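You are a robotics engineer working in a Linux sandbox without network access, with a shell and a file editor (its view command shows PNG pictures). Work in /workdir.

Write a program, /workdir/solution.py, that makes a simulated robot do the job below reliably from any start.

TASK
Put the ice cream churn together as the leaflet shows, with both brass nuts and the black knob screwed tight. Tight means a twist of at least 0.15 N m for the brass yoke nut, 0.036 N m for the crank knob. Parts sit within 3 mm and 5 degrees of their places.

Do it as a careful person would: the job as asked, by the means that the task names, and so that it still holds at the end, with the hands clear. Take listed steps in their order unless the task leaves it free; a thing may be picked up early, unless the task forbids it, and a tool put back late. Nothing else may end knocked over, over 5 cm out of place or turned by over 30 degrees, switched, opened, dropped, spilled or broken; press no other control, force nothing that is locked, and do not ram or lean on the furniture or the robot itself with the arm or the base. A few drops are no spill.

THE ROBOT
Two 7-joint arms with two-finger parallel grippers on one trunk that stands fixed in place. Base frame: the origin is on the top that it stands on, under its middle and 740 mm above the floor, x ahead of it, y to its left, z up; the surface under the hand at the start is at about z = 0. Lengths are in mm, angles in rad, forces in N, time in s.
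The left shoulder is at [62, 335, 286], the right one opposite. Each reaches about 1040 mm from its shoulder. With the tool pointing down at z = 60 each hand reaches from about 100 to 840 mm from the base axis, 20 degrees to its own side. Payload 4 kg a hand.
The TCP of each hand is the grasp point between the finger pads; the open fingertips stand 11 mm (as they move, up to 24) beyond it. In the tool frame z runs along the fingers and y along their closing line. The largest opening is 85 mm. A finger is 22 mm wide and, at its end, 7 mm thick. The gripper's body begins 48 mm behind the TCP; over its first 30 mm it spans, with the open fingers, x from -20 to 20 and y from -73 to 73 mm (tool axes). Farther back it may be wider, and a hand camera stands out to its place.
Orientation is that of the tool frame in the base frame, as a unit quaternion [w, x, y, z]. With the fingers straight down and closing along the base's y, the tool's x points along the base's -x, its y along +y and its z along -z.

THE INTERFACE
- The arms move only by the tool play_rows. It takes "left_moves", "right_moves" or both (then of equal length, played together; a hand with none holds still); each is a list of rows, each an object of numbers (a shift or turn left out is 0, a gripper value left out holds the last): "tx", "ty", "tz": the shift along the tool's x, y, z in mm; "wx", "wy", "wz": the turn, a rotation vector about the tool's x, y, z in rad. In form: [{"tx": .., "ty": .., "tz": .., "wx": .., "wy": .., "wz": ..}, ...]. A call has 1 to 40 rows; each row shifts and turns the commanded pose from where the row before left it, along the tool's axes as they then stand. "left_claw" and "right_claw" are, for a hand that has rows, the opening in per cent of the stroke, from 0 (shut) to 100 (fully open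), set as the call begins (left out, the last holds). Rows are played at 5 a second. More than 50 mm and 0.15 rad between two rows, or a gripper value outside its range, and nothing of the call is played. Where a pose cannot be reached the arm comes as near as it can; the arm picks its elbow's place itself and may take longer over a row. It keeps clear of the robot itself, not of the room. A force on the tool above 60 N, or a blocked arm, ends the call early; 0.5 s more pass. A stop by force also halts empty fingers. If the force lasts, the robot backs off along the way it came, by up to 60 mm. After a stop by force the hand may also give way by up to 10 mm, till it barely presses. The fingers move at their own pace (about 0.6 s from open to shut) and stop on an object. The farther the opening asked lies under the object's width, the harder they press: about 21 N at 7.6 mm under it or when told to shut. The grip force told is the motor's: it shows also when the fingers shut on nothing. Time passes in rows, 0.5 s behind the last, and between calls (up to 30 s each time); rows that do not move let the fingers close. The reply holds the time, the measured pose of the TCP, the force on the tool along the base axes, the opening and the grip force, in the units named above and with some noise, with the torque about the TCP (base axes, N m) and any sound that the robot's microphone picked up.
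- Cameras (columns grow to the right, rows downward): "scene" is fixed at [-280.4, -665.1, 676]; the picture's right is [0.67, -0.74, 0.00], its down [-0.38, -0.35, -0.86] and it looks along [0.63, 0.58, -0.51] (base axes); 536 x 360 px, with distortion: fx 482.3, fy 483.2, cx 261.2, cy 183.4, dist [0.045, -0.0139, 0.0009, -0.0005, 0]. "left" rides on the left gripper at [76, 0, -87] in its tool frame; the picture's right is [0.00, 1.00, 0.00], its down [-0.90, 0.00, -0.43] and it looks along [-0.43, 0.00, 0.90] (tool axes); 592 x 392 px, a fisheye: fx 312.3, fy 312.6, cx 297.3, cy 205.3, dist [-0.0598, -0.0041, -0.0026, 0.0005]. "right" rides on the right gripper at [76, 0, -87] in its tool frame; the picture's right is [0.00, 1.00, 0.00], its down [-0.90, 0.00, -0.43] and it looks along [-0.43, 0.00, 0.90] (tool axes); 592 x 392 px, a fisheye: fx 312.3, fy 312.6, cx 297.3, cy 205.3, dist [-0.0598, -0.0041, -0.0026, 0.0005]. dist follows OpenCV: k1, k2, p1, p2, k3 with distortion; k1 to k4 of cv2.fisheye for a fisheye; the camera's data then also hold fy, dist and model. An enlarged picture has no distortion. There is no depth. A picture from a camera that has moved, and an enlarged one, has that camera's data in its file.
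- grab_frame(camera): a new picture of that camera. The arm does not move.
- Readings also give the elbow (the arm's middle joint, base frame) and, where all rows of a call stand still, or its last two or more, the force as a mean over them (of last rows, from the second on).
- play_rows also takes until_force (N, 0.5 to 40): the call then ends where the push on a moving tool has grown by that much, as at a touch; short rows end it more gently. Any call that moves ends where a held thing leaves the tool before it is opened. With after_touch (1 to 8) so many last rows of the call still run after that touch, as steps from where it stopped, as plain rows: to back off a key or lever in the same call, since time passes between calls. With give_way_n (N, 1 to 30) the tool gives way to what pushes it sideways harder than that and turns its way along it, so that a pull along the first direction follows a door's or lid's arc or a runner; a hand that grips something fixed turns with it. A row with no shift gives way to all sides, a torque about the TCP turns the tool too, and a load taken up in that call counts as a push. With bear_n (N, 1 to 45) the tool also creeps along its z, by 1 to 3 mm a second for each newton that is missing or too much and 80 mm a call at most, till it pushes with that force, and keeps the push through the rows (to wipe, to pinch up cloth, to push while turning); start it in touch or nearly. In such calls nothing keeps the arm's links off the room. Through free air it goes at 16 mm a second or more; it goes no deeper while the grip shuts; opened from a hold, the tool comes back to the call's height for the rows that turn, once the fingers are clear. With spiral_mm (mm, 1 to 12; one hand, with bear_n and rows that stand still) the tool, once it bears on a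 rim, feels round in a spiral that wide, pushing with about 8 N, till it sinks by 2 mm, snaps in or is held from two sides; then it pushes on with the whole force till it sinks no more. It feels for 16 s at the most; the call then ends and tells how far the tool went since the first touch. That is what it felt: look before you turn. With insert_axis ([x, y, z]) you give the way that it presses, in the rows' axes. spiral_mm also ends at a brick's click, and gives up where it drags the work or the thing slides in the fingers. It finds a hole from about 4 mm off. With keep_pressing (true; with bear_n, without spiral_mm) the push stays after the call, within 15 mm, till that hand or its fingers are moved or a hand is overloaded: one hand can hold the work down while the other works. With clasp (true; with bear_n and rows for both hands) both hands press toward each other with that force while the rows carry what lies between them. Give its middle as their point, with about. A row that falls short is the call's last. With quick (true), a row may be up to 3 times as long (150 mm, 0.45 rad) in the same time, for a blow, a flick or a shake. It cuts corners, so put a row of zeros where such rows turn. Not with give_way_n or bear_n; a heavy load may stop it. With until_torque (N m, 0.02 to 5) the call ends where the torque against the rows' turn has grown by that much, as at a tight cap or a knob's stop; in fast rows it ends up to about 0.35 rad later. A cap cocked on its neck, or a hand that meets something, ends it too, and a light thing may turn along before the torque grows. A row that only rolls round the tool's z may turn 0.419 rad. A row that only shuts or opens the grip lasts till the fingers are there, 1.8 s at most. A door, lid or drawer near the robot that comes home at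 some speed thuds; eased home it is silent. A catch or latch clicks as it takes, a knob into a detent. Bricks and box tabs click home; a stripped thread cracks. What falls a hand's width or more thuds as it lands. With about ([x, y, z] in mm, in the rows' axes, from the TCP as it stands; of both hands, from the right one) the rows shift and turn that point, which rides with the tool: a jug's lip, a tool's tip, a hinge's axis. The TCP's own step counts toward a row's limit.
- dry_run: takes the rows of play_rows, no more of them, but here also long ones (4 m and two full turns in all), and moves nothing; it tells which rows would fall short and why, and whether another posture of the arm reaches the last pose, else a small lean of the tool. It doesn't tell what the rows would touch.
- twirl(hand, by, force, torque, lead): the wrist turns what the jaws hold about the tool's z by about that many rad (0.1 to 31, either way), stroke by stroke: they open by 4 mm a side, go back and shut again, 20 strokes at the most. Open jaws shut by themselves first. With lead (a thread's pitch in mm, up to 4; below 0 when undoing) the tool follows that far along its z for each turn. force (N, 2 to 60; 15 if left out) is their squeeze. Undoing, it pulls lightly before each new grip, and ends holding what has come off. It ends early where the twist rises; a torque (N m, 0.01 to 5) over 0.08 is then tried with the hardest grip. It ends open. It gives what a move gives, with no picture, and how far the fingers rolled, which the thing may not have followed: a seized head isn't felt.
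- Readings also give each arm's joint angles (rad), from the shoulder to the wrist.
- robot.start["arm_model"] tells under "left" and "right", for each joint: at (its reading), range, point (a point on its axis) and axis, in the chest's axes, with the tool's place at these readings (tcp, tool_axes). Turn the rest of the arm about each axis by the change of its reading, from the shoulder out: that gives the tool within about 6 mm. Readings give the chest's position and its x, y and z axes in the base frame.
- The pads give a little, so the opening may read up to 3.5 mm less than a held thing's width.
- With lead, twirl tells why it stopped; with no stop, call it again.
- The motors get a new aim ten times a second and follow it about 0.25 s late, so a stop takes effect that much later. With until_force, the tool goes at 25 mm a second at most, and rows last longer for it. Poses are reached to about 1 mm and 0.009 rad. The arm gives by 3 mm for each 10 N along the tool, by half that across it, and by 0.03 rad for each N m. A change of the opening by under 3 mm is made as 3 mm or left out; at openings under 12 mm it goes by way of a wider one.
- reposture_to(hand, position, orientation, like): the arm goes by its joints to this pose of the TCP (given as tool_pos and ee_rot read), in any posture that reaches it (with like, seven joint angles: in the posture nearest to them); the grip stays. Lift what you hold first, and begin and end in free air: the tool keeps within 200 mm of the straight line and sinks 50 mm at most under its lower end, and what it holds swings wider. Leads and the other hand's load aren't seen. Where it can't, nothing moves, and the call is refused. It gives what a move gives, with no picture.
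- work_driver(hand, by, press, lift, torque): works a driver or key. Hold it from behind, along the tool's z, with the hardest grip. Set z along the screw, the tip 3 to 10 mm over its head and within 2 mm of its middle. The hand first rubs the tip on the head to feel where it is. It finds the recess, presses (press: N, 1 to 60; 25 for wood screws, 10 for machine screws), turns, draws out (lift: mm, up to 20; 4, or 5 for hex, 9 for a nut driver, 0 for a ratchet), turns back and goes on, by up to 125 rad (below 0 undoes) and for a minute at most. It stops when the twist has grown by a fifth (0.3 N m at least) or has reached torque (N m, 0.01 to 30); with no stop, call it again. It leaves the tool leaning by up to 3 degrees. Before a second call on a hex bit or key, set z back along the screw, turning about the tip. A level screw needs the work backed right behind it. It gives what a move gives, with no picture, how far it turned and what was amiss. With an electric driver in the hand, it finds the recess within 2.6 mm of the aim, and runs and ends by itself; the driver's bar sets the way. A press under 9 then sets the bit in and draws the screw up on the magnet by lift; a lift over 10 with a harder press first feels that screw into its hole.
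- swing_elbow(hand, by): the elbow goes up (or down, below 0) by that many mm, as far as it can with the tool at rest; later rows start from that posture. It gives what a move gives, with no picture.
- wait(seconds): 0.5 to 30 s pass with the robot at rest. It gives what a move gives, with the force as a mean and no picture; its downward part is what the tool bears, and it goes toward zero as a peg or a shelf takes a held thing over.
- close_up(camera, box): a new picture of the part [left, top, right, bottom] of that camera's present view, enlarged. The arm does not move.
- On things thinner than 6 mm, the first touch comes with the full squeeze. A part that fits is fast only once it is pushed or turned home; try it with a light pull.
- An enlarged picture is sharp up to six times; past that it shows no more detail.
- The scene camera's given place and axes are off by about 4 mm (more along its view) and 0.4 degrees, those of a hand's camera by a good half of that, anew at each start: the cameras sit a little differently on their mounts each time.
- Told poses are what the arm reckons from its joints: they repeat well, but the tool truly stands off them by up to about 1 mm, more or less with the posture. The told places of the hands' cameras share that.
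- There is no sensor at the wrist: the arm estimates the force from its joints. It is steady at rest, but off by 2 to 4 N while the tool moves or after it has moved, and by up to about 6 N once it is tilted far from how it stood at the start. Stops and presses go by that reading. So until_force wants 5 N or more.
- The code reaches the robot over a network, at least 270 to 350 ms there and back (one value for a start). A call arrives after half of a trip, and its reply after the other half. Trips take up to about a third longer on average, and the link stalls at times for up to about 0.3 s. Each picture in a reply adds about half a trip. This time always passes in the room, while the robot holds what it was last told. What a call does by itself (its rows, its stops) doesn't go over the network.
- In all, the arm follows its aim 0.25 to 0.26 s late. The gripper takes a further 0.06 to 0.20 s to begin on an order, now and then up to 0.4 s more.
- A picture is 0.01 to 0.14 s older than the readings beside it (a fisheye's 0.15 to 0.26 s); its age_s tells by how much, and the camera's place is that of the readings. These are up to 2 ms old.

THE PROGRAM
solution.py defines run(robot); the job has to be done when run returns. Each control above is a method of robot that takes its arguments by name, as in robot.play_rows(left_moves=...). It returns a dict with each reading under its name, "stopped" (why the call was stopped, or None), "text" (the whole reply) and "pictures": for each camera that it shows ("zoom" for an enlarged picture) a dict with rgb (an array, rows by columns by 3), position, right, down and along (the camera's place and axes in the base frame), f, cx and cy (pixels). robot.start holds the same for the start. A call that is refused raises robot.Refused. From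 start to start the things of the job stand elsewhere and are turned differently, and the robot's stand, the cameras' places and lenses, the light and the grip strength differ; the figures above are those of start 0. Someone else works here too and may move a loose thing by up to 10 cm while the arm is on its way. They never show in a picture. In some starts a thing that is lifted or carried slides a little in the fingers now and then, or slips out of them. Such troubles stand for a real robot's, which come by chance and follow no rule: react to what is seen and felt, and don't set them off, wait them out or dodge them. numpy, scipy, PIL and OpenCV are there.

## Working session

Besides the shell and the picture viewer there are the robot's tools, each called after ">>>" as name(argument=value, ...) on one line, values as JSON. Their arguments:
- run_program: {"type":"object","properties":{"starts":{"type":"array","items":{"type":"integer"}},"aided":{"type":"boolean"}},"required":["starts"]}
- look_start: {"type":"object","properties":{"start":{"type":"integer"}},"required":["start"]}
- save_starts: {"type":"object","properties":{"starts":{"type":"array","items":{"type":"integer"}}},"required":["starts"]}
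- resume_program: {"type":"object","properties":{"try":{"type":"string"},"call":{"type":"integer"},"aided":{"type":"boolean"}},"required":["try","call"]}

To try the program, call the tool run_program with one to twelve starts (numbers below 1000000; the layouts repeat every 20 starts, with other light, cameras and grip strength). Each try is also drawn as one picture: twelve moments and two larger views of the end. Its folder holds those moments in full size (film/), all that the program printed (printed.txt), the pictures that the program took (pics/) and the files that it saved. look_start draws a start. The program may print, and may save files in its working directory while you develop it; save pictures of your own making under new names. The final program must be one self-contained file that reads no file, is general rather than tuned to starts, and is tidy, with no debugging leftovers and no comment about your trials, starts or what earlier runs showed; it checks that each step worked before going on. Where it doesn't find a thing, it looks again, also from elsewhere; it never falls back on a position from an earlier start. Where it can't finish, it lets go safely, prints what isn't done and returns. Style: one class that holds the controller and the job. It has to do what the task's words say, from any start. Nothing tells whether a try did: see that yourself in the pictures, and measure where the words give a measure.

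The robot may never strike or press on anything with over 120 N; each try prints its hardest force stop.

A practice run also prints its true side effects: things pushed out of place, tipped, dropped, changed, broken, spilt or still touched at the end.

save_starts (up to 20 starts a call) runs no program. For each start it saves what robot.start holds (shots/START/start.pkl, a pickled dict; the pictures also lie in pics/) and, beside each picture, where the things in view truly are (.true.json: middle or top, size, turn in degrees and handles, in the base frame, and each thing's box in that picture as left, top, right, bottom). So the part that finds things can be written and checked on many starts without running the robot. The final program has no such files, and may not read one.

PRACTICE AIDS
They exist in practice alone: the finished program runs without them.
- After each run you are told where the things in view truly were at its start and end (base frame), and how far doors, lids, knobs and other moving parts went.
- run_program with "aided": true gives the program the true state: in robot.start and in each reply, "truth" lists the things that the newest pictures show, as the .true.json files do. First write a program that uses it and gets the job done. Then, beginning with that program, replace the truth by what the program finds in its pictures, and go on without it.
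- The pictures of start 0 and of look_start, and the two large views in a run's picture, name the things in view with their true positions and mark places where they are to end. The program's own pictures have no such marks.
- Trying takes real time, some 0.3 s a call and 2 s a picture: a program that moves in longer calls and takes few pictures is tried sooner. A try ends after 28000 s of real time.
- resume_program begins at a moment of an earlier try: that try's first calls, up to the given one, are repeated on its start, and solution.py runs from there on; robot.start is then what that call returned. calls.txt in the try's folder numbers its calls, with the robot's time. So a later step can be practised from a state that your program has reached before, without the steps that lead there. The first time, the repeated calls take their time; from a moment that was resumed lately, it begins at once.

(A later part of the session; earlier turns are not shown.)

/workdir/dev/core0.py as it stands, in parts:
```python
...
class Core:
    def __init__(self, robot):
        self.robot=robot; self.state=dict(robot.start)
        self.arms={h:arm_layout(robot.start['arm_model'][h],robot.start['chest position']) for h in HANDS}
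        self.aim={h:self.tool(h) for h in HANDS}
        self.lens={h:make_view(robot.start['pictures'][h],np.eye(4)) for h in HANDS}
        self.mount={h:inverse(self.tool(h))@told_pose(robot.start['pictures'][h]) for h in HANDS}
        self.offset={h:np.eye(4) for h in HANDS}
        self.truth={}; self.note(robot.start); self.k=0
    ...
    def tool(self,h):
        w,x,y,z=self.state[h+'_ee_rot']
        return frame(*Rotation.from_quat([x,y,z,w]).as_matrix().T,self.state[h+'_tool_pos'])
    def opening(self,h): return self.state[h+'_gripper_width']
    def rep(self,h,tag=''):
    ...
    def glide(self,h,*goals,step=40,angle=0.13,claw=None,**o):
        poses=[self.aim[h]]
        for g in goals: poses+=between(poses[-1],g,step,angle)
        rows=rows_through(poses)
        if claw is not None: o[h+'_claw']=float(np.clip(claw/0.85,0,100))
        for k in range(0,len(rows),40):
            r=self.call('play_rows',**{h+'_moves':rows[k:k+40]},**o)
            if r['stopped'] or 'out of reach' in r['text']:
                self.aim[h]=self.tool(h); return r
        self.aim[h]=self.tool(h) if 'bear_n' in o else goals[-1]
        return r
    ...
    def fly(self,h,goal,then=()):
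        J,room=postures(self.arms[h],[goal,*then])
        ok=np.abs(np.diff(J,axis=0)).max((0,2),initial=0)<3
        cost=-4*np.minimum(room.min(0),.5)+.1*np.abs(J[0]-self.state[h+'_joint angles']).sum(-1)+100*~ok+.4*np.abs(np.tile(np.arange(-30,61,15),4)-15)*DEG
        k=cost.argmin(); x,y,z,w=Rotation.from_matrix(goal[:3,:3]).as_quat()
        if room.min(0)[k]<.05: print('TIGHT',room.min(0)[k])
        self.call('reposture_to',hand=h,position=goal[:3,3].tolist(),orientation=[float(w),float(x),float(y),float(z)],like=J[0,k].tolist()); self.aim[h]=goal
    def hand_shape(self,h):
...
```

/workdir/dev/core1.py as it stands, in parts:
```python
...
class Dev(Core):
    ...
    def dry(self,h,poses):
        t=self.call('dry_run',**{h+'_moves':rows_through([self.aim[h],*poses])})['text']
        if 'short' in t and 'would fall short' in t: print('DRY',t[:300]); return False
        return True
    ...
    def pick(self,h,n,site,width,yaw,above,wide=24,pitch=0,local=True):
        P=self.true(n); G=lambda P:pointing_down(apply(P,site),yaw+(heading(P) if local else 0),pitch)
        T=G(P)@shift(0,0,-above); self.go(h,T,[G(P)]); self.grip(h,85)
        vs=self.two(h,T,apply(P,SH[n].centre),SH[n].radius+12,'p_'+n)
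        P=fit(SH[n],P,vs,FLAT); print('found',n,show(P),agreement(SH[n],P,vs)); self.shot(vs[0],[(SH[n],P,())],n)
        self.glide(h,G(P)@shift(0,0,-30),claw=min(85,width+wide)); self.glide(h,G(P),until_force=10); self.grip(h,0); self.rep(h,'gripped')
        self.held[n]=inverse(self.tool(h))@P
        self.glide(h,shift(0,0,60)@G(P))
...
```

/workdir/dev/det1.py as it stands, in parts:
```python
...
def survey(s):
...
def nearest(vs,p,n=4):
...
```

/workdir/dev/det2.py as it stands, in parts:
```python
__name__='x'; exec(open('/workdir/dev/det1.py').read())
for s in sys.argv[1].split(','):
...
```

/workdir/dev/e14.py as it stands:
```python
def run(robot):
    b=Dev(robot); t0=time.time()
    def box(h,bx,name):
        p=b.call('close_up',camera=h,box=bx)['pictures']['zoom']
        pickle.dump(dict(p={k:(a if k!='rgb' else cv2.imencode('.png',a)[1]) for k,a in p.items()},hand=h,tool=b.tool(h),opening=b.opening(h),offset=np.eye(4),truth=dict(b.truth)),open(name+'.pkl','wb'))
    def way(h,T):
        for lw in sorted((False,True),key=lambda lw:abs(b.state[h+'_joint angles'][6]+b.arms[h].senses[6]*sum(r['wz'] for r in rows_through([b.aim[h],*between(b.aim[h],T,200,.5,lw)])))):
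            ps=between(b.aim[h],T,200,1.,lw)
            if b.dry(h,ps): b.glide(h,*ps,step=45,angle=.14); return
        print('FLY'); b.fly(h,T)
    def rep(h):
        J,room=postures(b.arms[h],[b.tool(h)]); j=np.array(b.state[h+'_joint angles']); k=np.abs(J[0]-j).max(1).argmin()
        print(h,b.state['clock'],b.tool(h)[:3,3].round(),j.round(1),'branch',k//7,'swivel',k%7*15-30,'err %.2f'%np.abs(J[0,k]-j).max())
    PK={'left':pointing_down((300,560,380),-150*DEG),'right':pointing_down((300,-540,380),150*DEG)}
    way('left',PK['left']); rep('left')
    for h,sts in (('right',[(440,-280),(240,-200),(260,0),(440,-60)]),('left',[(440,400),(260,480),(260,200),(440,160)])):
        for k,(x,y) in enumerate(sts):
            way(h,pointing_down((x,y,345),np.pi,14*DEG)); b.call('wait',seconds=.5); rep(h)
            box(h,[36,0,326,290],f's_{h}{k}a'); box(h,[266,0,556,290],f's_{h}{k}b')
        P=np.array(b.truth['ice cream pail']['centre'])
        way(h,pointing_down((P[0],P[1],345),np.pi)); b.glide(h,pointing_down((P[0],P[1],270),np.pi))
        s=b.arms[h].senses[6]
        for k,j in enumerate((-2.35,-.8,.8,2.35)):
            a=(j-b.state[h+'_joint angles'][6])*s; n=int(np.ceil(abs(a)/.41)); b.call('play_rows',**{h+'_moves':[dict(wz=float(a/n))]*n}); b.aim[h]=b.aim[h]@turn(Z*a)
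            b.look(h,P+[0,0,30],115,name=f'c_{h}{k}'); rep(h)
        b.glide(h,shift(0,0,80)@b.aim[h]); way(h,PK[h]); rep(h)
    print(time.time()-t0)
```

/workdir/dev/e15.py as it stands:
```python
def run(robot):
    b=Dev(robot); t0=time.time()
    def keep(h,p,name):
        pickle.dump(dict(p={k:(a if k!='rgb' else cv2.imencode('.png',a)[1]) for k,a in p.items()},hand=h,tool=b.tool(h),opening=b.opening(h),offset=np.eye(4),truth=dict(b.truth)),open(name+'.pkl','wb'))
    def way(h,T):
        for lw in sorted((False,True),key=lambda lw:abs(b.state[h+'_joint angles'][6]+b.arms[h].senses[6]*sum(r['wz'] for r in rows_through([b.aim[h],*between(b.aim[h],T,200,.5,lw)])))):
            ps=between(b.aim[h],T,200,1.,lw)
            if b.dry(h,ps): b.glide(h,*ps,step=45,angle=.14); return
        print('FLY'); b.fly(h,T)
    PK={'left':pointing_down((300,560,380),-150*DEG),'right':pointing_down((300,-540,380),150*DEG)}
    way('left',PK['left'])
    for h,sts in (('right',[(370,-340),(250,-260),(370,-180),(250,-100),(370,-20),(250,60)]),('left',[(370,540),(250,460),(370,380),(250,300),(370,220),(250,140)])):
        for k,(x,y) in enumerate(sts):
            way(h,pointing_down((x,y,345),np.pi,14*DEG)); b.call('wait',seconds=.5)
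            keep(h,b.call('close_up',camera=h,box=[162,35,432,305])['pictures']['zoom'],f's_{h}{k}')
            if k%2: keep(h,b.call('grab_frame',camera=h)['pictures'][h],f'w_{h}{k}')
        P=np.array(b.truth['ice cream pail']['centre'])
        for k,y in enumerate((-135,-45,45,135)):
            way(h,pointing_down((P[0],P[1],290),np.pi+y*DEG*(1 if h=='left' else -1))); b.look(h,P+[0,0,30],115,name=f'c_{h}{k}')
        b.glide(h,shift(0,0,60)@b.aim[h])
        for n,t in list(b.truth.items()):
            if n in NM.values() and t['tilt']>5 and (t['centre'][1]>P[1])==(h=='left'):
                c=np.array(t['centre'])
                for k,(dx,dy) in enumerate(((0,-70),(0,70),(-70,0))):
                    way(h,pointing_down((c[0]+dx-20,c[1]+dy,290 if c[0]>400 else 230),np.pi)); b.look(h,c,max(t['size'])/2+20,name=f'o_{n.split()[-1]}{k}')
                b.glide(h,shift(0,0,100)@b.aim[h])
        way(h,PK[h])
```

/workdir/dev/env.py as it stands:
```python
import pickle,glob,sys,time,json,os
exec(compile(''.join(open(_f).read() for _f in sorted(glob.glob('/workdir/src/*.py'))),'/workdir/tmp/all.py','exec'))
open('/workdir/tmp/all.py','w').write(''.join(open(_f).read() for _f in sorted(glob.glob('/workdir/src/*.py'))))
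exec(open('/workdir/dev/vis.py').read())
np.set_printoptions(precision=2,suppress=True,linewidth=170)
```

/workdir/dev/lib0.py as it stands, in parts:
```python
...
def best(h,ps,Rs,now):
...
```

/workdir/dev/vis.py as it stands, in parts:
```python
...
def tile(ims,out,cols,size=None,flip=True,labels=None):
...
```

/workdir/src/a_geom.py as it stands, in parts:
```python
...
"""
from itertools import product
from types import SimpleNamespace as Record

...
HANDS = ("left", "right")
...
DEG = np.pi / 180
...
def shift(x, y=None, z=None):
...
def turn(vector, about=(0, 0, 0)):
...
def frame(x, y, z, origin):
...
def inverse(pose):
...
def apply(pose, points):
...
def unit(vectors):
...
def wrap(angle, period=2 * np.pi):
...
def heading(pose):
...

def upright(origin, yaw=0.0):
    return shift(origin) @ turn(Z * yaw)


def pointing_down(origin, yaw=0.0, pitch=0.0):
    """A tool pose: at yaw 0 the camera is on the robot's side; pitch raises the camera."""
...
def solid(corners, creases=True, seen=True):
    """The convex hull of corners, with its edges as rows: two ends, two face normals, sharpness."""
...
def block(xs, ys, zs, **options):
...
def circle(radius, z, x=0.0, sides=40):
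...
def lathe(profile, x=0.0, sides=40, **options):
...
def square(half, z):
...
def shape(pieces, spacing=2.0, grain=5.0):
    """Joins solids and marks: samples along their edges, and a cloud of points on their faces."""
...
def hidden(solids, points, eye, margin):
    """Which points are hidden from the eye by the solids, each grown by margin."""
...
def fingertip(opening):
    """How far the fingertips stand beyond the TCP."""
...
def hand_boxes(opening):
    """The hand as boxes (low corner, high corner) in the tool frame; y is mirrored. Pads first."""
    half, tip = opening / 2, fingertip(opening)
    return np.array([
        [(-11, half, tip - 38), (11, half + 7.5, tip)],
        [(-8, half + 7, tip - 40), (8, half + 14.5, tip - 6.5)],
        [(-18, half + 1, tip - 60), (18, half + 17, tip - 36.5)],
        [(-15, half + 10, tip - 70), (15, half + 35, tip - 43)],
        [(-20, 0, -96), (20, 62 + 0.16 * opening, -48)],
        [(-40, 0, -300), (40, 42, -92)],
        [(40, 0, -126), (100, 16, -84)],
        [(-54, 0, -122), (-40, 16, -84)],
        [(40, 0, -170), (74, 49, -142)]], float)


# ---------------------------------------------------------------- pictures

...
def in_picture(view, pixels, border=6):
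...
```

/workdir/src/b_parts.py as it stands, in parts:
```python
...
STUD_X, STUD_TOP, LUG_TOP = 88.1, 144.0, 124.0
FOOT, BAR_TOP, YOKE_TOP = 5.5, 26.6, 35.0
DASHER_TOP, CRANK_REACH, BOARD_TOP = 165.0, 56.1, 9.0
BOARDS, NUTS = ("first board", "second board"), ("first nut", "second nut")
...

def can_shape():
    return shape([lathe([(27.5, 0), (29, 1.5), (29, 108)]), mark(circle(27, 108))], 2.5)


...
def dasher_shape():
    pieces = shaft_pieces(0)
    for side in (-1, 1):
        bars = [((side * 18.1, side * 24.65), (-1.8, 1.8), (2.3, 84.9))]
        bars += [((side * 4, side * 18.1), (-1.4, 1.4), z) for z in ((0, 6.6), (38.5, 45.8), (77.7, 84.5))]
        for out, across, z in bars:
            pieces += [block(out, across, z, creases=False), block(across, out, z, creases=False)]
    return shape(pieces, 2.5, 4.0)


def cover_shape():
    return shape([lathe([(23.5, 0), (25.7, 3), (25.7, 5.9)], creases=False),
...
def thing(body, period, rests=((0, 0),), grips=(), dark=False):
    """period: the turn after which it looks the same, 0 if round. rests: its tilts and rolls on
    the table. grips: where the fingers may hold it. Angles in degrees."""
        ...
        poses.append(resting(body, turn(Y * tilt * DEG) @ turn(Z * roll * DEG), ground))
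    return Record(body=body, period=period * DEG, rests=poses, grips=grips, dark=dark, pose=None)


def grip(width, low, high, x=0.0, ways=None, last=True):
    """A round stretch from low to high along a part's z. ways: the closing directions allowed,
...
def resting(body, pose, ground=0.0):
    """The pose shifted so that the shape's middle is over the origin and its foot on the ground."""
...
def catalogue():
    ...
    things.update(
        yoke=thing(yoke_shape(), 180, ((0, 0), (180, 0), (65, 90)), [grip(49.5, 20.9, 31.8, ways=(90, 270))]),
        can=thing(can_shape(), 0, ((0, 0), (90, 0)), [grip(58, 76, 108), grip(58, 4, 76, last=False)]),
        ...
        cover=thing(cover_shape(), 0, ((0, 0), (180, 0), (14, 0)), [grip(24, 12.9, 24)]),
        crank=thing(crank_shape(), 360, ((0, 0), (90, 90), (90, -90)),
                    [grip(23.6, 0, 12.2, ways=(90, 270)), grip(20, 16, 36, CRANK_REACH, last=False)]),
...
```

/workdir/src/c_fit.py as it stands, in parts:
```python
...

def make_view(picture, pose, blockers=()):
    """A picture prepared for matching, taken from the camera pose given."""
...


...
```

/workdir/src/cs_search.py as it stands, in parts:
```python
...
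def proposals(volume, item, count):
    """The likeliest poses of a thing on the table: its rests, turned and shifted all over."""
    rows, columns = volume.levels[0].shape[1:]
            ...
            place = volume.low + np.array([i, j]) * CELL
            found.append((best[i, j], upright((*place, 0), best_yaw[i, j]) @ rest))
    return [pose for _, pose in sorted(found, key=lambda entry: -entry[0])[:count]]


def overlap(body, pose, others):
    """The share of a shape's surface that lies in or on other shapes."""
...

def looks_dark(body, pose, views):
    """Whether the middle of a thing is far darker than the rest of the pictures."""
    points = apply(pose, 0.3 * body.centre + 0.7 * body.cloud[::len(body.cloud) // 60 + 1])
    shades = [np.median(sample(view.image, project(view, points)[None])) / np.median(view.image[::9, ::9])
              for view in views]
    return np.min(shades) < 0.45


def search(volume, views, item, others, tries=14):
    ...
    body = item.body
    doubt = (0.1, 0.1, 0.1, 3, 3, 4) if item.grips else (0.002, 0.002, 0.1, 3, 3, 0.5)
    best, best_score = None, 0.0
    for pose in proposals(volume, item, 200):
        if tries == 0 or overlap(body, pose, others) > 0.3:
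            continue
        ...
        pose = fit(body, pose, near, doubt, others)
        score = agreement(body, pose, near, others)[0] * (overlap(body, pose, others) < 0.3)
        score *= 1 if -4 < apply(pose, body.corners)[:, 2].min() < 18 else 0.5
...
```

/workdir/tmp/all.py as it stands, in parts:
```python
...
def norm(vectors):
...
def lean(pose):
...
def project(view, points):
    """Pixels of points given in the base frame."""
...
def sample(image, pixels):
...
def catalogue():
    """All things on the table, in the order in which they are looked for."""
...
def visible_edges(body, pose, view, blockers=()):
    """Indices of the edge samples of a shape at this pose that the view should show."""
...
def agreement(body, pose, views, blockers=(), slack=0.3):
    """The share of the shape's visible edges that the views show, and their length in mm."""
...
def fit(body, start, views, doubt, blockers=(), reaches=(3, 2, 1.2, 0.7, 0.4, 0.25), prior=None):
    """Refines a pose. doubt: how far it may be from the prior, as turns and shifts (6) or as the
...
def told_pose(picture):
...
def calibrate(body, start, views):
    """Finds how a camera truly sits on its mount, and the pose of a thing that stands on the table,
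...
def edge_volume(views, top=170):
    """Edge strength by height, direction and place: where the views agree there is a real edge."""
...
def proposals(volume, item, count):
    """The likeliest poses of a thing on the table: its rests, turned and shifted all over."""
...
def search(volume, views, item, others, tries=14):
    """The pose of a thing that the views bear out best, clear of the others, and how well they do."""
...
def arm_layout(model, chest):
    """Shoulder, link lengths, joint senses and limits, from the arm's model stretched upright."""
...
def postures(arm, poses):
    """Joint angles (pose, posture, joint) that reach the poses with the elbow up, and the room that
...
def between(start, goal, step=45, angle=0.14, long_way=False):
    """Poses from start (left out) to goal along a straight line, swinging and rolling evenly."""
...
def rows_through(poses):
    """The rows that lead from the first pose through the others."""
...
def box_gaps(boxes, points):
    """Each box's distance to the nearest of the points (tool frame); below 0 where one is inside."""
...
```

View /workdir/tmp/a.png

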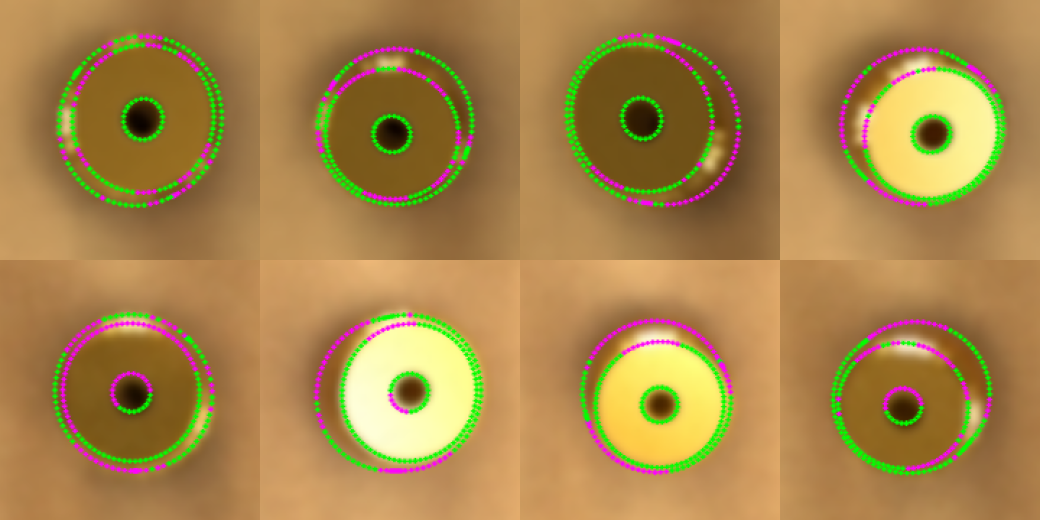

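```bash
cd /workdir && python3 - <<'E'
p='/workdir/src/cs_search.py'; s=open(p).read()
s=s.replace("""    shades = [np.median(sample(view.image, project(view, points)[None])) / np.median(view.image[::9, ::9])
              for view in views]
    return np.min(shades) < 0.45""","""    shades = [np.median(sample(view.image, project(view, points)[None]).max(-1))
              / np.median(view.image[::9, ::9].max(-1)) for view in views]
    return np.median(shades) < 0.5""")
open(p,'w').write(s)
p='/workdir/src/b_parts.py'; s=open(p).read()
s=s.replace("((0, 0), (90, 90), (90, -90)),","((0, 0), (90, 90), (90, -90), (16, 0), (16, 180)),")
open(p,'w').write(s)
E
python3 dev/det2.py 11,17; python3 - <<'E'
exec(open('/workdir/dev/env.py').read())
fs=sorted(glob.glob('/workdir/runs/024_start7/film/*'))
print(len(fs),fs[:2]); tile([cv2.imread(f) for f in (fs[1],fs[-1])],'/workdir/tmp/a.png',2,600,flip=False)
E
```

```text
11 36s pail 0.62; leaflet 0.48 E5; basket 0.56 E32; board 0.58; board 0.56; yoke 0.65; can 0.70 L89 E3; dasher 0.55; cover 0.75; crank 0.47 L96 E99; knob 0.64; nut 0.54; nut 0.52
17 35s pail 0.71; leaflet 0.55 E3; basket 0.45 E32; board 0.69; board 0.60; yoke 0.72; can 0.64; dasher 0.47; cover 0.74; crank 0.67 L12; knob 0.56 L99; nut 0.69; nut 0.49
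12 ['/workdir/runs/024_start7/film/00_0s.png', '/workdir/runs/024_start7/film/01_13s.png']
```

View /workdir/tmp/a.png

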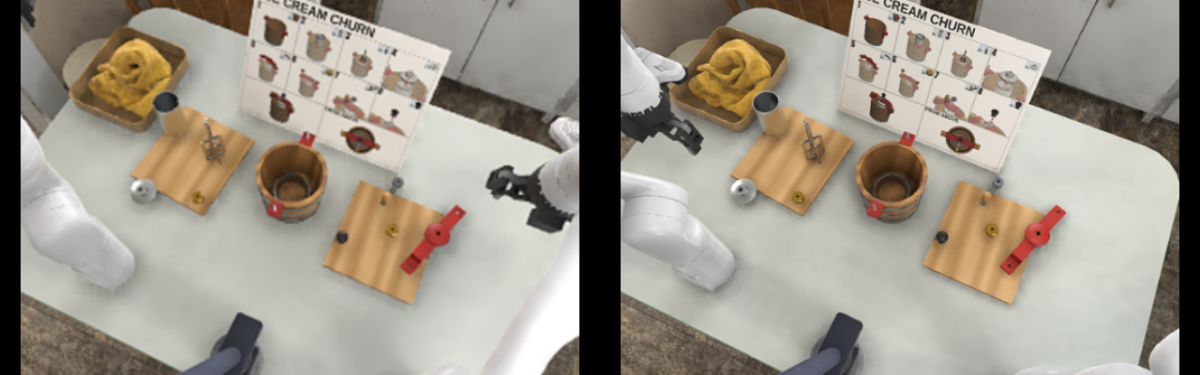

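```bash
cd /workdir && python3 - <<'E'
p='/workdir/src/b_parts.py'; s=open(p).read()
s=s.replace("((0, 0), (90, 90), (90, -90), (16, 0), (16, 180)),","((0, 0), (90, 90), (90, -90), *askew),")
s=s.replace("((0, 0), (180, 0), (65, 90)), [grip(49.5, 20.9, 31.8, ways=(90, 270))]),","((0, 0), (180, 0), (65, 90), (14, 90)),\n                   [grip(49.5, 20.9, 31.8, ways=(90, 270))]),")
s=s.replace("""    things = {"pail\"""","""    askew = [(15, roll) for roll in range(0, 360, 60)]
    things = {"pail\"""")
open(p,'w').write(s)
p='/workdir/src/a_geom.py'; s=open(p).read()
s=s.replace("from itertools import product\n","import heapq\nfrom itertools import product\n")
s=s.replace("""        [(40, 0, -170), (74, 49, -142)]], float)""","""        [(40, 0, -170), (74, 49, -142)],
        [(-60, 0, -370), (60, 65, -260)]], float)""")
open(p,'w').write(s)
p='/workdir/src/c_fit.py'; s=open(p).read()
s=s.replace('''def make_view(''','''def doubt_about(axes, doubts, centre):
    """For fit: doubts given as turns about and shifts along the axes of a pose."""
    back = axes[:3, :3].T
    lever = np.cross(axes[:3, 3] - centre, np.eye(3))
    change = np.block([[back, np.zeros((3, 3))], [back @ lever, back]])
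    return change.T / np.square(doubts) @ change


def make_view(''')
open(p,'w').write(s)
E
cat > src/e_plan.py <<'E'
# ---------------------------------------------------------------- room for the hand, and grips

BOX_SLACK = np.array([1.5, 1.5, 2.5, 3, 6, 8, 8, 8, 8, 12])
SPARE, RUN_UP = 16.0, 35.0


def hand_corners(opening):
    """The corners of the hand's boxes, box by box."""
    corners = np.array([list(product(*box.T)) for box in hand_boxes(opening)])
    return np.concatenate([corners, corners * (1, -1, 1)], 1)


def finger_shape(opening):
    boxes = hand_boxes(opening)[:5]
    return shape([block(box[:, 0], side * box[:, 1], box[:, 2], creases=False)
                  for box in boxes for side in (-1, 1)], 50, 500)


def ground(boards, points, margin=2.0):
    """The height of the table, or of a board, under the points."""
    on_board = np.zeros(points.shape[:-1], bool)
    for pose in boards:
        on_board |= (np.abs(apply(inverse(pose), points)[..., :2]) < np.array([110, 100]) + margin).all(-1)
    return on_board * BOARD_TOP


def clearance(scene, tool, opening, load=None):
    """The room in mm that a hand and its load (points in the tool frame) have to spare."""
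    corners = apply(tool, hand_corners(opening))
    if ((corners[..., 2] - ground(scene.boards, corners)).min(1) < BOX_SLACK).any():
        return -10.0
    points = apply(inverse(tool), scene.cloud)
    points = points[(np.abs(points - (20, 0, -170)) < (115, 115, 235)).all(1)]
    room = (box_gaps(hand_boxes(opening), points) - BOX_SLACK).min()
    if load is not None:
        room = min(room, scene.tree.query(apply(tool, load), distance_upper_bound=40)[0].min() - 3)
    return min(room, 30.0)


def crowding(room):
    """What it costs to have only this much room."""
    return max(0.0, 1 - room / 8) ** 2 * 2 if room >= 0 else np.inf


def strain(arm, tools):
    """What it costs an arm to reach each of the poses."""
    room = postures(arm, tools)[1].max(1)
    return np.where(room > 0.05, 4 * np.maximum(0, 0.45 - room), np.inf)


def cheapest_first(options, further_cost):
    """Yields (cost, option) from such pairs by rising cost, with a further cost reckoned only as needed."""
    heap = [(cost, False, k, option) for k, (cost, option) in enumerate(options) if np.isfinite(cost)]
    heapq.heapify(heap)
    while heap:
        cost, complete, k, option = heapq.heappop(heap)
        if complete:
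            yield cost, option
        elif np.isfinite(cost := cost + further_cost(option)):
            heapq.heappush(heap, (cost, True, k, option))


def pad_places(site, pitch):
    """The best ways to lay the pads on a grip at this pitch: (cost, height of the pads' middle line
    on the part's axis, how far the fingertips reach beyond it)."""
    stretch = np.linspace(site.low, site.high, 40)
    length = site.high - site.low
    places = []
    for height, bite in product(np.linspace(site.high, site.low, int(length / 10) + 3), (4, 6, 8, 10, 14, 20, 28)):
        aside, depth = np.sin(pitch) * (stretch - height), np.cos(pitch) * (stretch - height) + bite
        on_pad = (np.abs(aside) < 10) & (depth > 1) & (depth < 34)
        covered = on_pad.mean() * length
        if covered > 3.5:
            cost = 2 * max(0, 1 - covered / min(length, 18)) + abs(aside[on_pad].mean()) / 12
            places.append((cost + max(0, 1 - depth[on_pad].mean() / 10) + bite / 200, height, bite))
    return sorted(places)


def fits_fingers(body, site, tool):
    """Whether the fingers can come round a part and shut on it, the tool's pose being in its frame."""
    points = apply(inverse(tool), body.cloud)
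    trials = ((site.width + 4, 0), (site.width + SPARE / 2, 0), (site.width + SPARE / 2, RUN_UP / 2))
    return all(box_gaps(hand_boxes(opening), points + Z * back).min() > 0.7 for opening, back in trials)


def grasps(item):
    """Ways to take hold of a part where it lies, from above or aslant: (cost, grasp)."""
    up = item.pose[2, :3]
    level = np.arctan2(up[0], -up[1])
    for site, pitch in product(item.grips, np.arange(-165, 166, 15) * DEG):
        tools = []
        for cost, height, bite in pad_places(site, pitch):
            tools.append((cost, shift(0, 0, height) @ pointing_down((0, 0, 0), 0, pitch)
                          @ shift(0, 0, bite - fingertip(site.width))))
        ways = level + np.arange(0, 360, 15) * DEG if site.ways is None else np.array(site.ways) * DEG
        for way in ways if tools else ():
            spun = upright((site.x, 0, 0), way - np.pi / 2)
            axes = item.pose @ spun @ tools[0][1]
            if axes[2, 2] < -0.4 and abs(axes[2, 1]) < 0.6:
                slant = 0.6 * (1 + axes[2, 2]) + 3 * abs(axes[2, 1])
                for cost, tool in tools[:14]:
                    yield cost + slant, Record(site=site, pitch=pitch, tool=spun @ tool)


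def set_down_poses(body, held):
    """How a part held at this pose in the tool frame can be stood on the table: (cost, its pose),
    upright or else on its side."""
    closing = unit(held[1, :3] * (1, 1, 0))
    for cost, angle in ((0, 0), (5, np.pi / 2), (5, -np.pi / 2)):
        pose = resting(body, turn(closing * angle))
        rise = -(pose @ inverse(held))[2, 2]
        if rise > -0.05 and (cost == 0 or rise > 0.4):
            yield cost + 2 * (1 - rise) ** 2, pose


E
python3 dev/det2.py 11
```

```text
11 38s pail 0.62; leaflet 0.48 E5; basket 0.56 E32; board 0.58; board 0.56; yoke 0.65; can 0.70 L89 E3; dasher 0.55; cover 0.75; crank 0.47 L96 E99; knob 0.64; nut 0.54; nut 0.52
```

```bash
cd /workdir
cat > dev/det3.py <<'E'
__name__='x'; exec(open('/workdir/dev/det1.py').read())
s=11; vs,tr=survey(s); th=catalogue(); vol=edge_volume(vs); it=th['crank']; b=it.body; ims=[]
c0=np.array([473,-117,29.])
for k,P in enumerate(proposals(vol,it,400)):
    c=apply(P,b.centre)
    if norm(c-c0)<20:
        near=nearest(vs,c,4); Q=fit(b,P,near,(.1,.1,.1,3,3,4)); print(k,c,'%.0f'%(lean(P)/DEG),len(near),agreement(b,Q,near)[0].round(2),apply(Q,b.centre),lean(Q)/DEG, [len(visible_edges(b,P,v)) for v in near])
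E
python3 dev/det3.py | head
```

```text
0 [ 473.03 -116.51   26.49] 15 4 0.43 [ 472.97 -117.53   27.79] 14.946396431063278 [338, 336, 294, 267]
1 [ 471.03 -118.51   30.28] 15 4 0.4 [ 471.42 -118.83   30.39] 11.343247823179702 [326, 331, 289, 289]
2 [ 473.03 -116.51   35.49] 15 4 0.43 [ 473.16 -117.27   30.34] 13.981612916379916 [338, 335, 278, 244]
3 [ 471.03 -118.51   30.  ] 0 4 0.41 [ 471.45 -117.91   31.09] 7.723251188551785 [306, 322, 278, 255]
4 [ 473.03 -116.51   26.86] 15 4 0.42 [ 473.13 -116.99   29.46] 12.466634571959945 [346, 318, 271, 244]
5 [ 469.03 -120.51   26.49] 15 4 0.35 [ 468.14 -120.62   31.18] 12.380852990801822 [300, 344, 276, 275]
6 [ 473.03 -116.51   35.86] 15 4 0.42 [ 473.09 -116.69   30.66] 12.308265244092997 [346, 318, 248, 220]
7 [ 471.03 -116.51   21.  ] 0 4 0.33 [ 470.77 -117.03   24.75] 3.1004647534638186 [306, 322, 290, 280]
13 [ 471.03 -118.51   39.28] 15 4 0.42 [ 472.69 -117.71   31.6 ] 12.908277554214814 [328, 333, 268, 260]
14 [ 469.03 -122.51   35.49] 15 4 0.32 [ 468.73 -120.6    32.59] 14.729411056357506 [298, 344, 267, 250]
```

```bash
cd /workdir && python3 - <<'E'
p='/workdir/src/cs_search.py'; s=open(p).read()
s=s.replace("found.append((best[i, j], upright","found.append((best[i, j] / 100 / len(points), upright")
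s=s.replace("    return [pose for _, pose in sorted(found, key=lambda entry: -entry[0])[:count]]","    return sorted(found, key=lambda entry: -entry[0])[:count]")
s=s.replace('"""The likeliest poses of a thing on the table: its rests, turned and shifted all over."""','"""The likeliest (strength, pose) of a thing on the table: its rests, turned and shifted all over."""')
s=s.replace("    for pose in proposals(volume, item, 200):\n        if tries == 0 or overlap(body, pose, others) > 0.3:","    for strength, pose in proposals(volume, item, 300):\n        if tries == 0 or overlap(body, pose, others) > 0.3 or any(alike(body, pose, p) for p in item.ruled_out):")
s=s.replace("score = agreement(body, pose, near, others)[0] * (overlap(body, pose, others) < 0.3)","score = (strength + agreement(body, pose, near, others)[0]) * (overlap(body, pose, others) < 0.3)")
s=s.replace("(0.1, 0.1, 0.1, 3, 3, 4) if","(0.15, 0.15, 0.15, 4, 4, 5) if")
s=s.replace('''def looks_dark''','''def alike(body, pose, other):
    """Whether a shape lies in about the same place and the same way up at both poses."""
    return norm(apply(pose, body.centre) - apply(other, body.centre)) < 8 and pose[:3, 2] @ other[:3, 2] > 0.9


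def looks_dark''')
open(p,'w').write(s)
p='/workdir/src/b_parts.py'; s=open(p).read()
s=s.replace("    return Record(body=body, period=period * DEG, rests=poses, grips=grips, dark=dark, pose=None)","    return Record(body=body, period=period * DEG, rests=poses, grips=grips, dark=dark,\n                  pose=None, ruled_out=[])")
open(p,'w').write(s)
E
(python3 dev/det2.py 0,1,3,6,7 > tmp/o1.txt 2>&1 &  python3 dev/det2.py 11,12,13,16,17 > tmp/o2.txt 2>&1; wait); cat tmp/o1.txt tmp/o2.txt | sed 's/ E3[123]//'
```

```text
0 46s pail 1.02; leaflet 0.81 E3; basket 0.74; board 0.95; board 0.91; yoke 1.02; can 0.93; dasher 0.69; cover 0.95; crank 0.86 L87; knob 1.11; nut 0.96; nut 0.74 L12
1 45s pail 0.86; leaflet 0.79; basket 0.76; board 0.98; board 0.94; yoke 1.04; can 1.01; dasher 0.81 L40; cover 1.06; crank 0.99; knob 1.12; nut 0.99; nut 0.88
3 47s pail 0.77; leaflet 0.74 E4; basket 0.65; board 1.00; board 0.93; yoke 1.14; can 0.81 L90 E3; dasher 0.59; cover 1.03; crank 1.00; knob 1.20; nut 0.83 L6; nut 0.78 L9
6 44s pail 1.02; leaflet 0.85 E7; basket 0.68; board 1.04; board 1.01; yoke 1.01; can 0.86 L90; dasher 0.66; cover 1.08; crank 1.03; knob 0.92 L178; nut 0.92; nut 0.89
7 43s pail 0.96; leaflet 0.72 E19; basket 0.79; board 0.96; board 0.92; yoke 1.05; can 1.19; dasher 0.77; cover 1.00 L13; crank 0.87; knob 1.14; nut 0.95; nut 0.89
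11 43s pail 0.89; leaflet 0.70 E5; basket 0.73; board 0.91; board 0.84; yoke 0.93; can 0.92 L89; dasher 0.76; cover 1.09; crank 0.68 L15; knob 1.01; nut 0.87; nut 0.84 L7
12 44s pail 0.69; leaflet 0.71 E9; basket 0.78; board 1.00; board 0.85; yoke 1.03 E3; can 1.16; dasher 0.66 L91; cover 1.18; crank 0.87; knob 1.00; nut 0.96; nut 0.91
13 47s pail 1.01; leaflet 0.75; basket 0.71; board 0.94; board 0.92; yoke 0.97; can 0.95; dasher 0.79 L90; cover 1.00; crank 0.95; knob 1.00; nut 0.99; nut 0.84
16 46s pail 1.06; leaflet 0.86; basket 0.59; board 1.03; board 0.87; yoke 1.05; can 0.94; dasher 0.59; cover 1.02; crank 0.84 L86; knob 1.15; nut 1.04; nut 0.85
17 41s pail 0.99; leaflet 0.76 E3; basket 0.60; board 1.02; board 0.90; yoke 1.02; can 0.98; dasher 0.67; cover 1.13; crank 0.96 L13; knob 0.87 L100; nut 1.07; nut 0.80
```

```bash
cd /workdir && python3 - <<'E'
p='/workdir/src/e_plan.py'; s=open(p).read()
s=s.replace('''def finger_shape(opening):
    boxes = hand_boxes(opening)[:5]
    return shape([block(box[:, 0], side * box[:, 1], box[:, 2], creases=False)
                  for box in boxes for side in (-1, 1)], 50, 500)
''','''def hand_shape(boxes, grain=500):
    return shape([block(box[:, 0], side * box[:, 1], box[:, 2], creases=False)
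                  for box in boxes for side in (-1, 1)], 500, grain)
''')
s=s.replace('''def crowding(room):''','''def lowest(tool, opening, load=None):
    low = apply(tool, hand_corners(opening))[..., 2].min()
    return low if load is None else min(low, apply(tool, load)[:, 2].min())


def way_up(scene, tool, opening, load=None):
    """The room along the freest straight way up from a pose, and that way per mm of height."""
    ways = [Z] + [Z + 0.35 * np.array([np.cos(a), np.sin(a), 0]) for a in np.arange(8) * np.pi / 4]
    if tool[2, 2] < -0.6:
        ways.insert(1, tool[:3, 2] / tool[2, 2])
    heights = np.arange(12, max(13, CEILING + 10 - lowest(tool, opening, load)), 22)
    best = (-np.inf, Z)
    for way in ways:
        room = min(clearance(scene, shift(way * height) @ tool, opening, load) for height in heights)
        if room > best[0] + 1.5:
            best = (room, way)
        if best[0] > 2:
            break
    return best


def crowding(room):''')
s=s.replace("SPARE, RUN_UP = 16.0, 35.0","SPARE, RUN_UP, CEILING, WIDE_OPEN = 16.0, 35.0, 222.0, 85.0")
open(p,'w').write(s)
p='/workdir/src/b_parts.py'; s=open(p).read()
s=s.replace("    return shape(pieces, 2.5, 4.0)\n\n\ndef cover_shape","    return shape(pieces, 1.2, 4.0)\n\n\ndef cover_shape")
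s=s.replace('''def can_shape():''','''def stud_shape():
    return shape([lathe([(3, LUG_TOP + FOOT), (3, 143), (2, STUD_TOP)], sides=24, creases=False)], 0.7)


def robot_shape(shoulders):
    """The robot's own pillars, which hand and load have to keep clear of."""
    posts = [((0, 0), 45, 600), *((shoulder[:2], 58, shoulder[2] + 60) for shoulder in shoulders)]
    return shape([solid(np.vstack([circle(radius, z, sides=12) for z in (0, top)]) + (*place, 0), seen=False)
                  for place, radius, top in posts], grain=15)


def can_shape():''')
open(p,'w').write(s)
p='/workdir/src/a_geom.py'; s=open(p).read()
s=s.replace('''def upright(''','''def angle_between(a, b):
    return np.arccos(np.clip((np.sum(a[:3, :3] * b[:3, :3]) - 1) / 2, -1, 1))


def compass(angle):
    return np.array([np.cos(angle), np.sin(angle), 0.0])


def upright(''')
open(p,'w').write(s)
p='/workdir/src/e_plan.py'; s=open(p).read()
s=s.replace("Z + 0.35 * np.array([np.cos(a), np.sin(a), 0]) for a in","Z + 0.35 * compass(angle) for angle in")
open(p,'w').write(s)
E
cat > src/f_job.py <<'E'
# ---------------------------------------------------------------- the job

ORDER = ("can", "dasher", "cover", "yoke", *NUTS, "crank", "knob")

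# For each part: the height of its foot when it is put in place, and when it first meets the churn.
SEATS = {"can": (14, 144), "dasher": (18, 144), "cover": (116, 183), "yoke": (124, 164),
         NUTS[0]: (136, 144), NUTS[1]: (136, 144), "crank": (159, 183), "knob": (175.3, 183)}
SCREWED_DOWN = {NUTS[0]: 129.5, NUTS[1]: 129.5, "knob": 171.2}
LEVEL_DOUBT = (0.003, 0.003, 0.1, 3, 3, 0.7)


class ChurnBuilder:
    """Drives the robot and does the job. A step that goes wrong raises RuntimeError and is tried anew."""

    def __init__(self, robot):
        self.robot, self.state = robot, robot.start
        self.arms, self.aim, self.cameras = {}, {}, {}
        for hand in HANDS:
            picture = robot.start["pictures"][hand]
            self.arms[hand] = arm_layout(robot.start["arm_model"][hand], robot.start["chest position"])
            self.aim[hand] = self.tool(hand)
            self.cameras[hand] = Record(lens=make_view(picture, None), offset=np.eye(4),
                                        mount=inverse(self.tool(hand)) @ told_pose(picture))
        self.things = catalogue()
        self.pillars = robot_shape([arm.shoulder for arm in self.arms.values()]).cloud
        self.stud, self.stud_sides = stud_shape(), {}
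        self.mounted, self.tight = [], []
        self.load = self.holder = None
        self.parked = set()
        self.surveys = 0

    # ------------------------------------------------------------ the arms

    def call(self, name, **arguments):
        reply = getattr(self.robot, name)(**arguments)
        if "clock" in reply:
            self.state = reply
        return reply

    def tool(self, hand):
        w, x, y, z = self.state[hand + "_ee_rot"]
        return frame(*Rotation.from_quat([x, y, z, w]).as_matrix().T, self.state[hand + "_tool_pos"])

    def opening(self, hand):
        return self.state[hand + "_gripper_width"]

    def carries(self, hand):
        return self.load is not None and self.load.hand == hand

    def free_hands(self):
        return [hand for hand in HANDS if not self.carries(hand) and hand != self.holder]

    def play(self, hand, rows, goal, opening=None, **options):
        """Plays rows that lead to the goal. Tells whether a touch ended them."""
        if opening is not None:
            options[hand + "_claw"] = float(np.clip(100 * opening / WIDE_OPEN, 0, 100))
        self.parked.discard(hand)
        for first in range(0, len(rows), 40):
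            reply = self.call("play_rows", **{hand + "_moves": rows[first:first + 40]}, **options)
            short = "out of reach" in reply["text"]
            if reply["stopped"] or short:
                break
        self.aim[hand] = self.tool(hand) if reply["stopped"] or short or "bear_n" in options else goal
        self.check_load(hand, reply["stopped"])
        if short or reply["stopped"] and not options.keys() & {"until_force", "bear_n"}:
            raise RuntimeError(f"the {hand} arm stopped short: {reply['stopped'] or 'out of reach'}")
        return bool(reply["stopped"])

    def check_load(self, hand, stopped):
        if self.carries(hand):
            if stopped:
                self.call("wait", seconds=0.5)
            if self.opening(hand) < self.load.site.width - 5:
                name, self.load = self.load.name, None
                raise RuntimeError(f"the {name} slipped out of the fingers")

    def move(self, hand, *goals, step=45, **options):
        """Goes in straight lines through the goals."""
        poses = [self.aim[hand]]
        for goal in goals:
            poses += between(poses[-1], goal, step)
        return self.play(hand, rows_through(poses), poses[-1], **options)

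    def roll(self, hand, angle, **options):
        count = int(abs(angle) / 0.41) + 1
        self.play(hand, [{"wz": float(angle / count)}] * count, self.aim[hand] @ turn(Z * angle), **options)

    def set_fingers(self, hand, opening):
        self.move(hand, self.aim[hand], opening=opening)

    def feel_down(self, hand, *goals):
        """Goes slowly through the goals, on a way that should be free."""
        if self.move(hand, *goals, until_force=12):
            self.move(hand, shift(0, 0, 8) @ self.aim[hand])
            raise RuntimeError(f"the {hand} hand met something on its way")

    def others(self, *skipped):
        """The things whose places are known, but for the boards and those skipped."""
        return [(item.body, item.pose, 0.5) for name, item in self.things.items()
                if item.pose is not None and name not in (*BOARDS, *skipped)]

    def scene(self, *skipped, extra=()):
        cloud = np.vstack([self.pillars, *extra, *(apply(pose, body.cloud) for body, pose, _ in self.others(*skipped))])
        boards = [self.things[name].pose for name in BOARDS if self.things[name].pose is not None]
        return Record(cloud=cloud, tree=cKDTree(cloud), boards=boards)

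    def cargo(self, name, held):
        cloud = self.things[name].body.cloud
        return apply(held, cloud[::len(cloud) // 400 + 1])

    def effort(self, hand, tools):
        """What it costs a hand to go to each of these poses."""
        tools = np.asarray(tools)
        swing = np.array([angle_between(self.aim[hand], tool) for tool in tools])
        far = np.abs(tools[:, 1, 3] - self.arms[hand].shoulder[1]) / 400
        return strain(self.arms[hand], tools) + 0.15 * swing + far + 0.7 * (hand in self.parked)

    def dry_run(self, hand, poses):
        return self.call("dry_run", **{hand + "_moves": rows_through([self.aim[hand], *poses])})["text"]

    def travel(self, hand, goal, then=(), opening=None):
        """Takes a hand up, across and down to the goal, if from there it can go on through `then`."""
        scene, start = self.scene(), self.aim[hand]
        load = self.cargo(self.load.name, self.load.held) if self.carries(hand) else None
        width = self.opening(hand) if opening is None else opening
        rise = way_up(scene, start, self.opening(hand), load)[1]
        room, sink = way_up(scene, goal, width, load)
        if room < -1:
            return False

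        def ends(level):
            return [shift(way * max(0, level - lowest(pose, width, load))) @ pose
                    for way, pose in ((rise, start), (sink, goal))]

        routes = []
        for long_way in (False, True):
            for level in CEILING + np.arange(0, 200, 25):
                up, down = ends(level)
                across = between(up, down, long_way=long_way)
                if all(lowest(pose, width, load) > CEILING - 5 and clearance(scene, pose, width, load) > 3
                       for pose in across):
                    roll = sum(row["wz"] for row in rows_through([up, *across]))
                    wrist = self.state[hand + "_joint angles"][6] + self.arms[hand].senses[6] * roll
                    routes.append((max(abs(wrist), 2) + 0.1 * abs(roll), up, across))
                    break
        verdict = ""
        for _, up, across in sorted(routes, key=lambda route: route[0]):
            verdict = self.dry_run(hand, [up, *across[2:-1:3], across[-1], goal, *then])
            if "would fall short" not in verdict:
                self.lift(hand, up)
                self.move(hand, *across, opening=opening)
                break
        else:
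            if "no clear posture" in verdict or not self.swing(hand, *ends(CEILING + 120), [goal, *then]):
                return False
            self.move(hand, ends(CEILING)[1], opening=opening)
        if norm(self.aim[hand][:3, 3] - goal[:3, 3]) > 0.1:
            self.feel_down(hand, goal)
        return True

    def lift(self, hand, goal):
        if norm(self.aim[hand][:3, 3] - goal[:3, 3]) > 0.1:
            self.move(hand, goal, step=25)

    def swing(self, hand, up, over, then):
        """Takes a hand from one high pose to another by its joints, into a posture that suits `then`."""
        if "would fall short" in self.dry_run(hand, [up]):
            return False
        self.lift(hand, up)
        joints, room = postures(self.arms[hand], [over, *then])
        smooth = np.abs(np.diff(joints, axis=0)).max((0, 2)) < 3
        change = np.abs(joints[0] - self.state[hand + "_joint angles"]).sum(-1)
        like = joints[0, (0.1 * change - 4 * np.minimum(room.min(0), 0.5) - 100 * smooth).argmin()]
        x, y, z, w = Rotation.from_matrix(over[:3, :3]).as_quat().tolist()
        try:
            self.call("reposture_to", hand=hand, position=over[:3, 3].tolist(), orientation=[w, x, y, z],
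                      like=like.tolist())
        except self.robot.Refused:
            return False
        self.aim[hand] = self.tool(hand)
        self.check_load(hand, self.state["stopped"])
        return norm(self.aim[hand][:3, 3] - over[:3, 3]) < 5 and "would fall short" not in self.dry_run(hand, then)

    def park(self, hand):
        """Takes a hand out of the way, to its own side."""
        if hand in self.parked or hand == self.holder:
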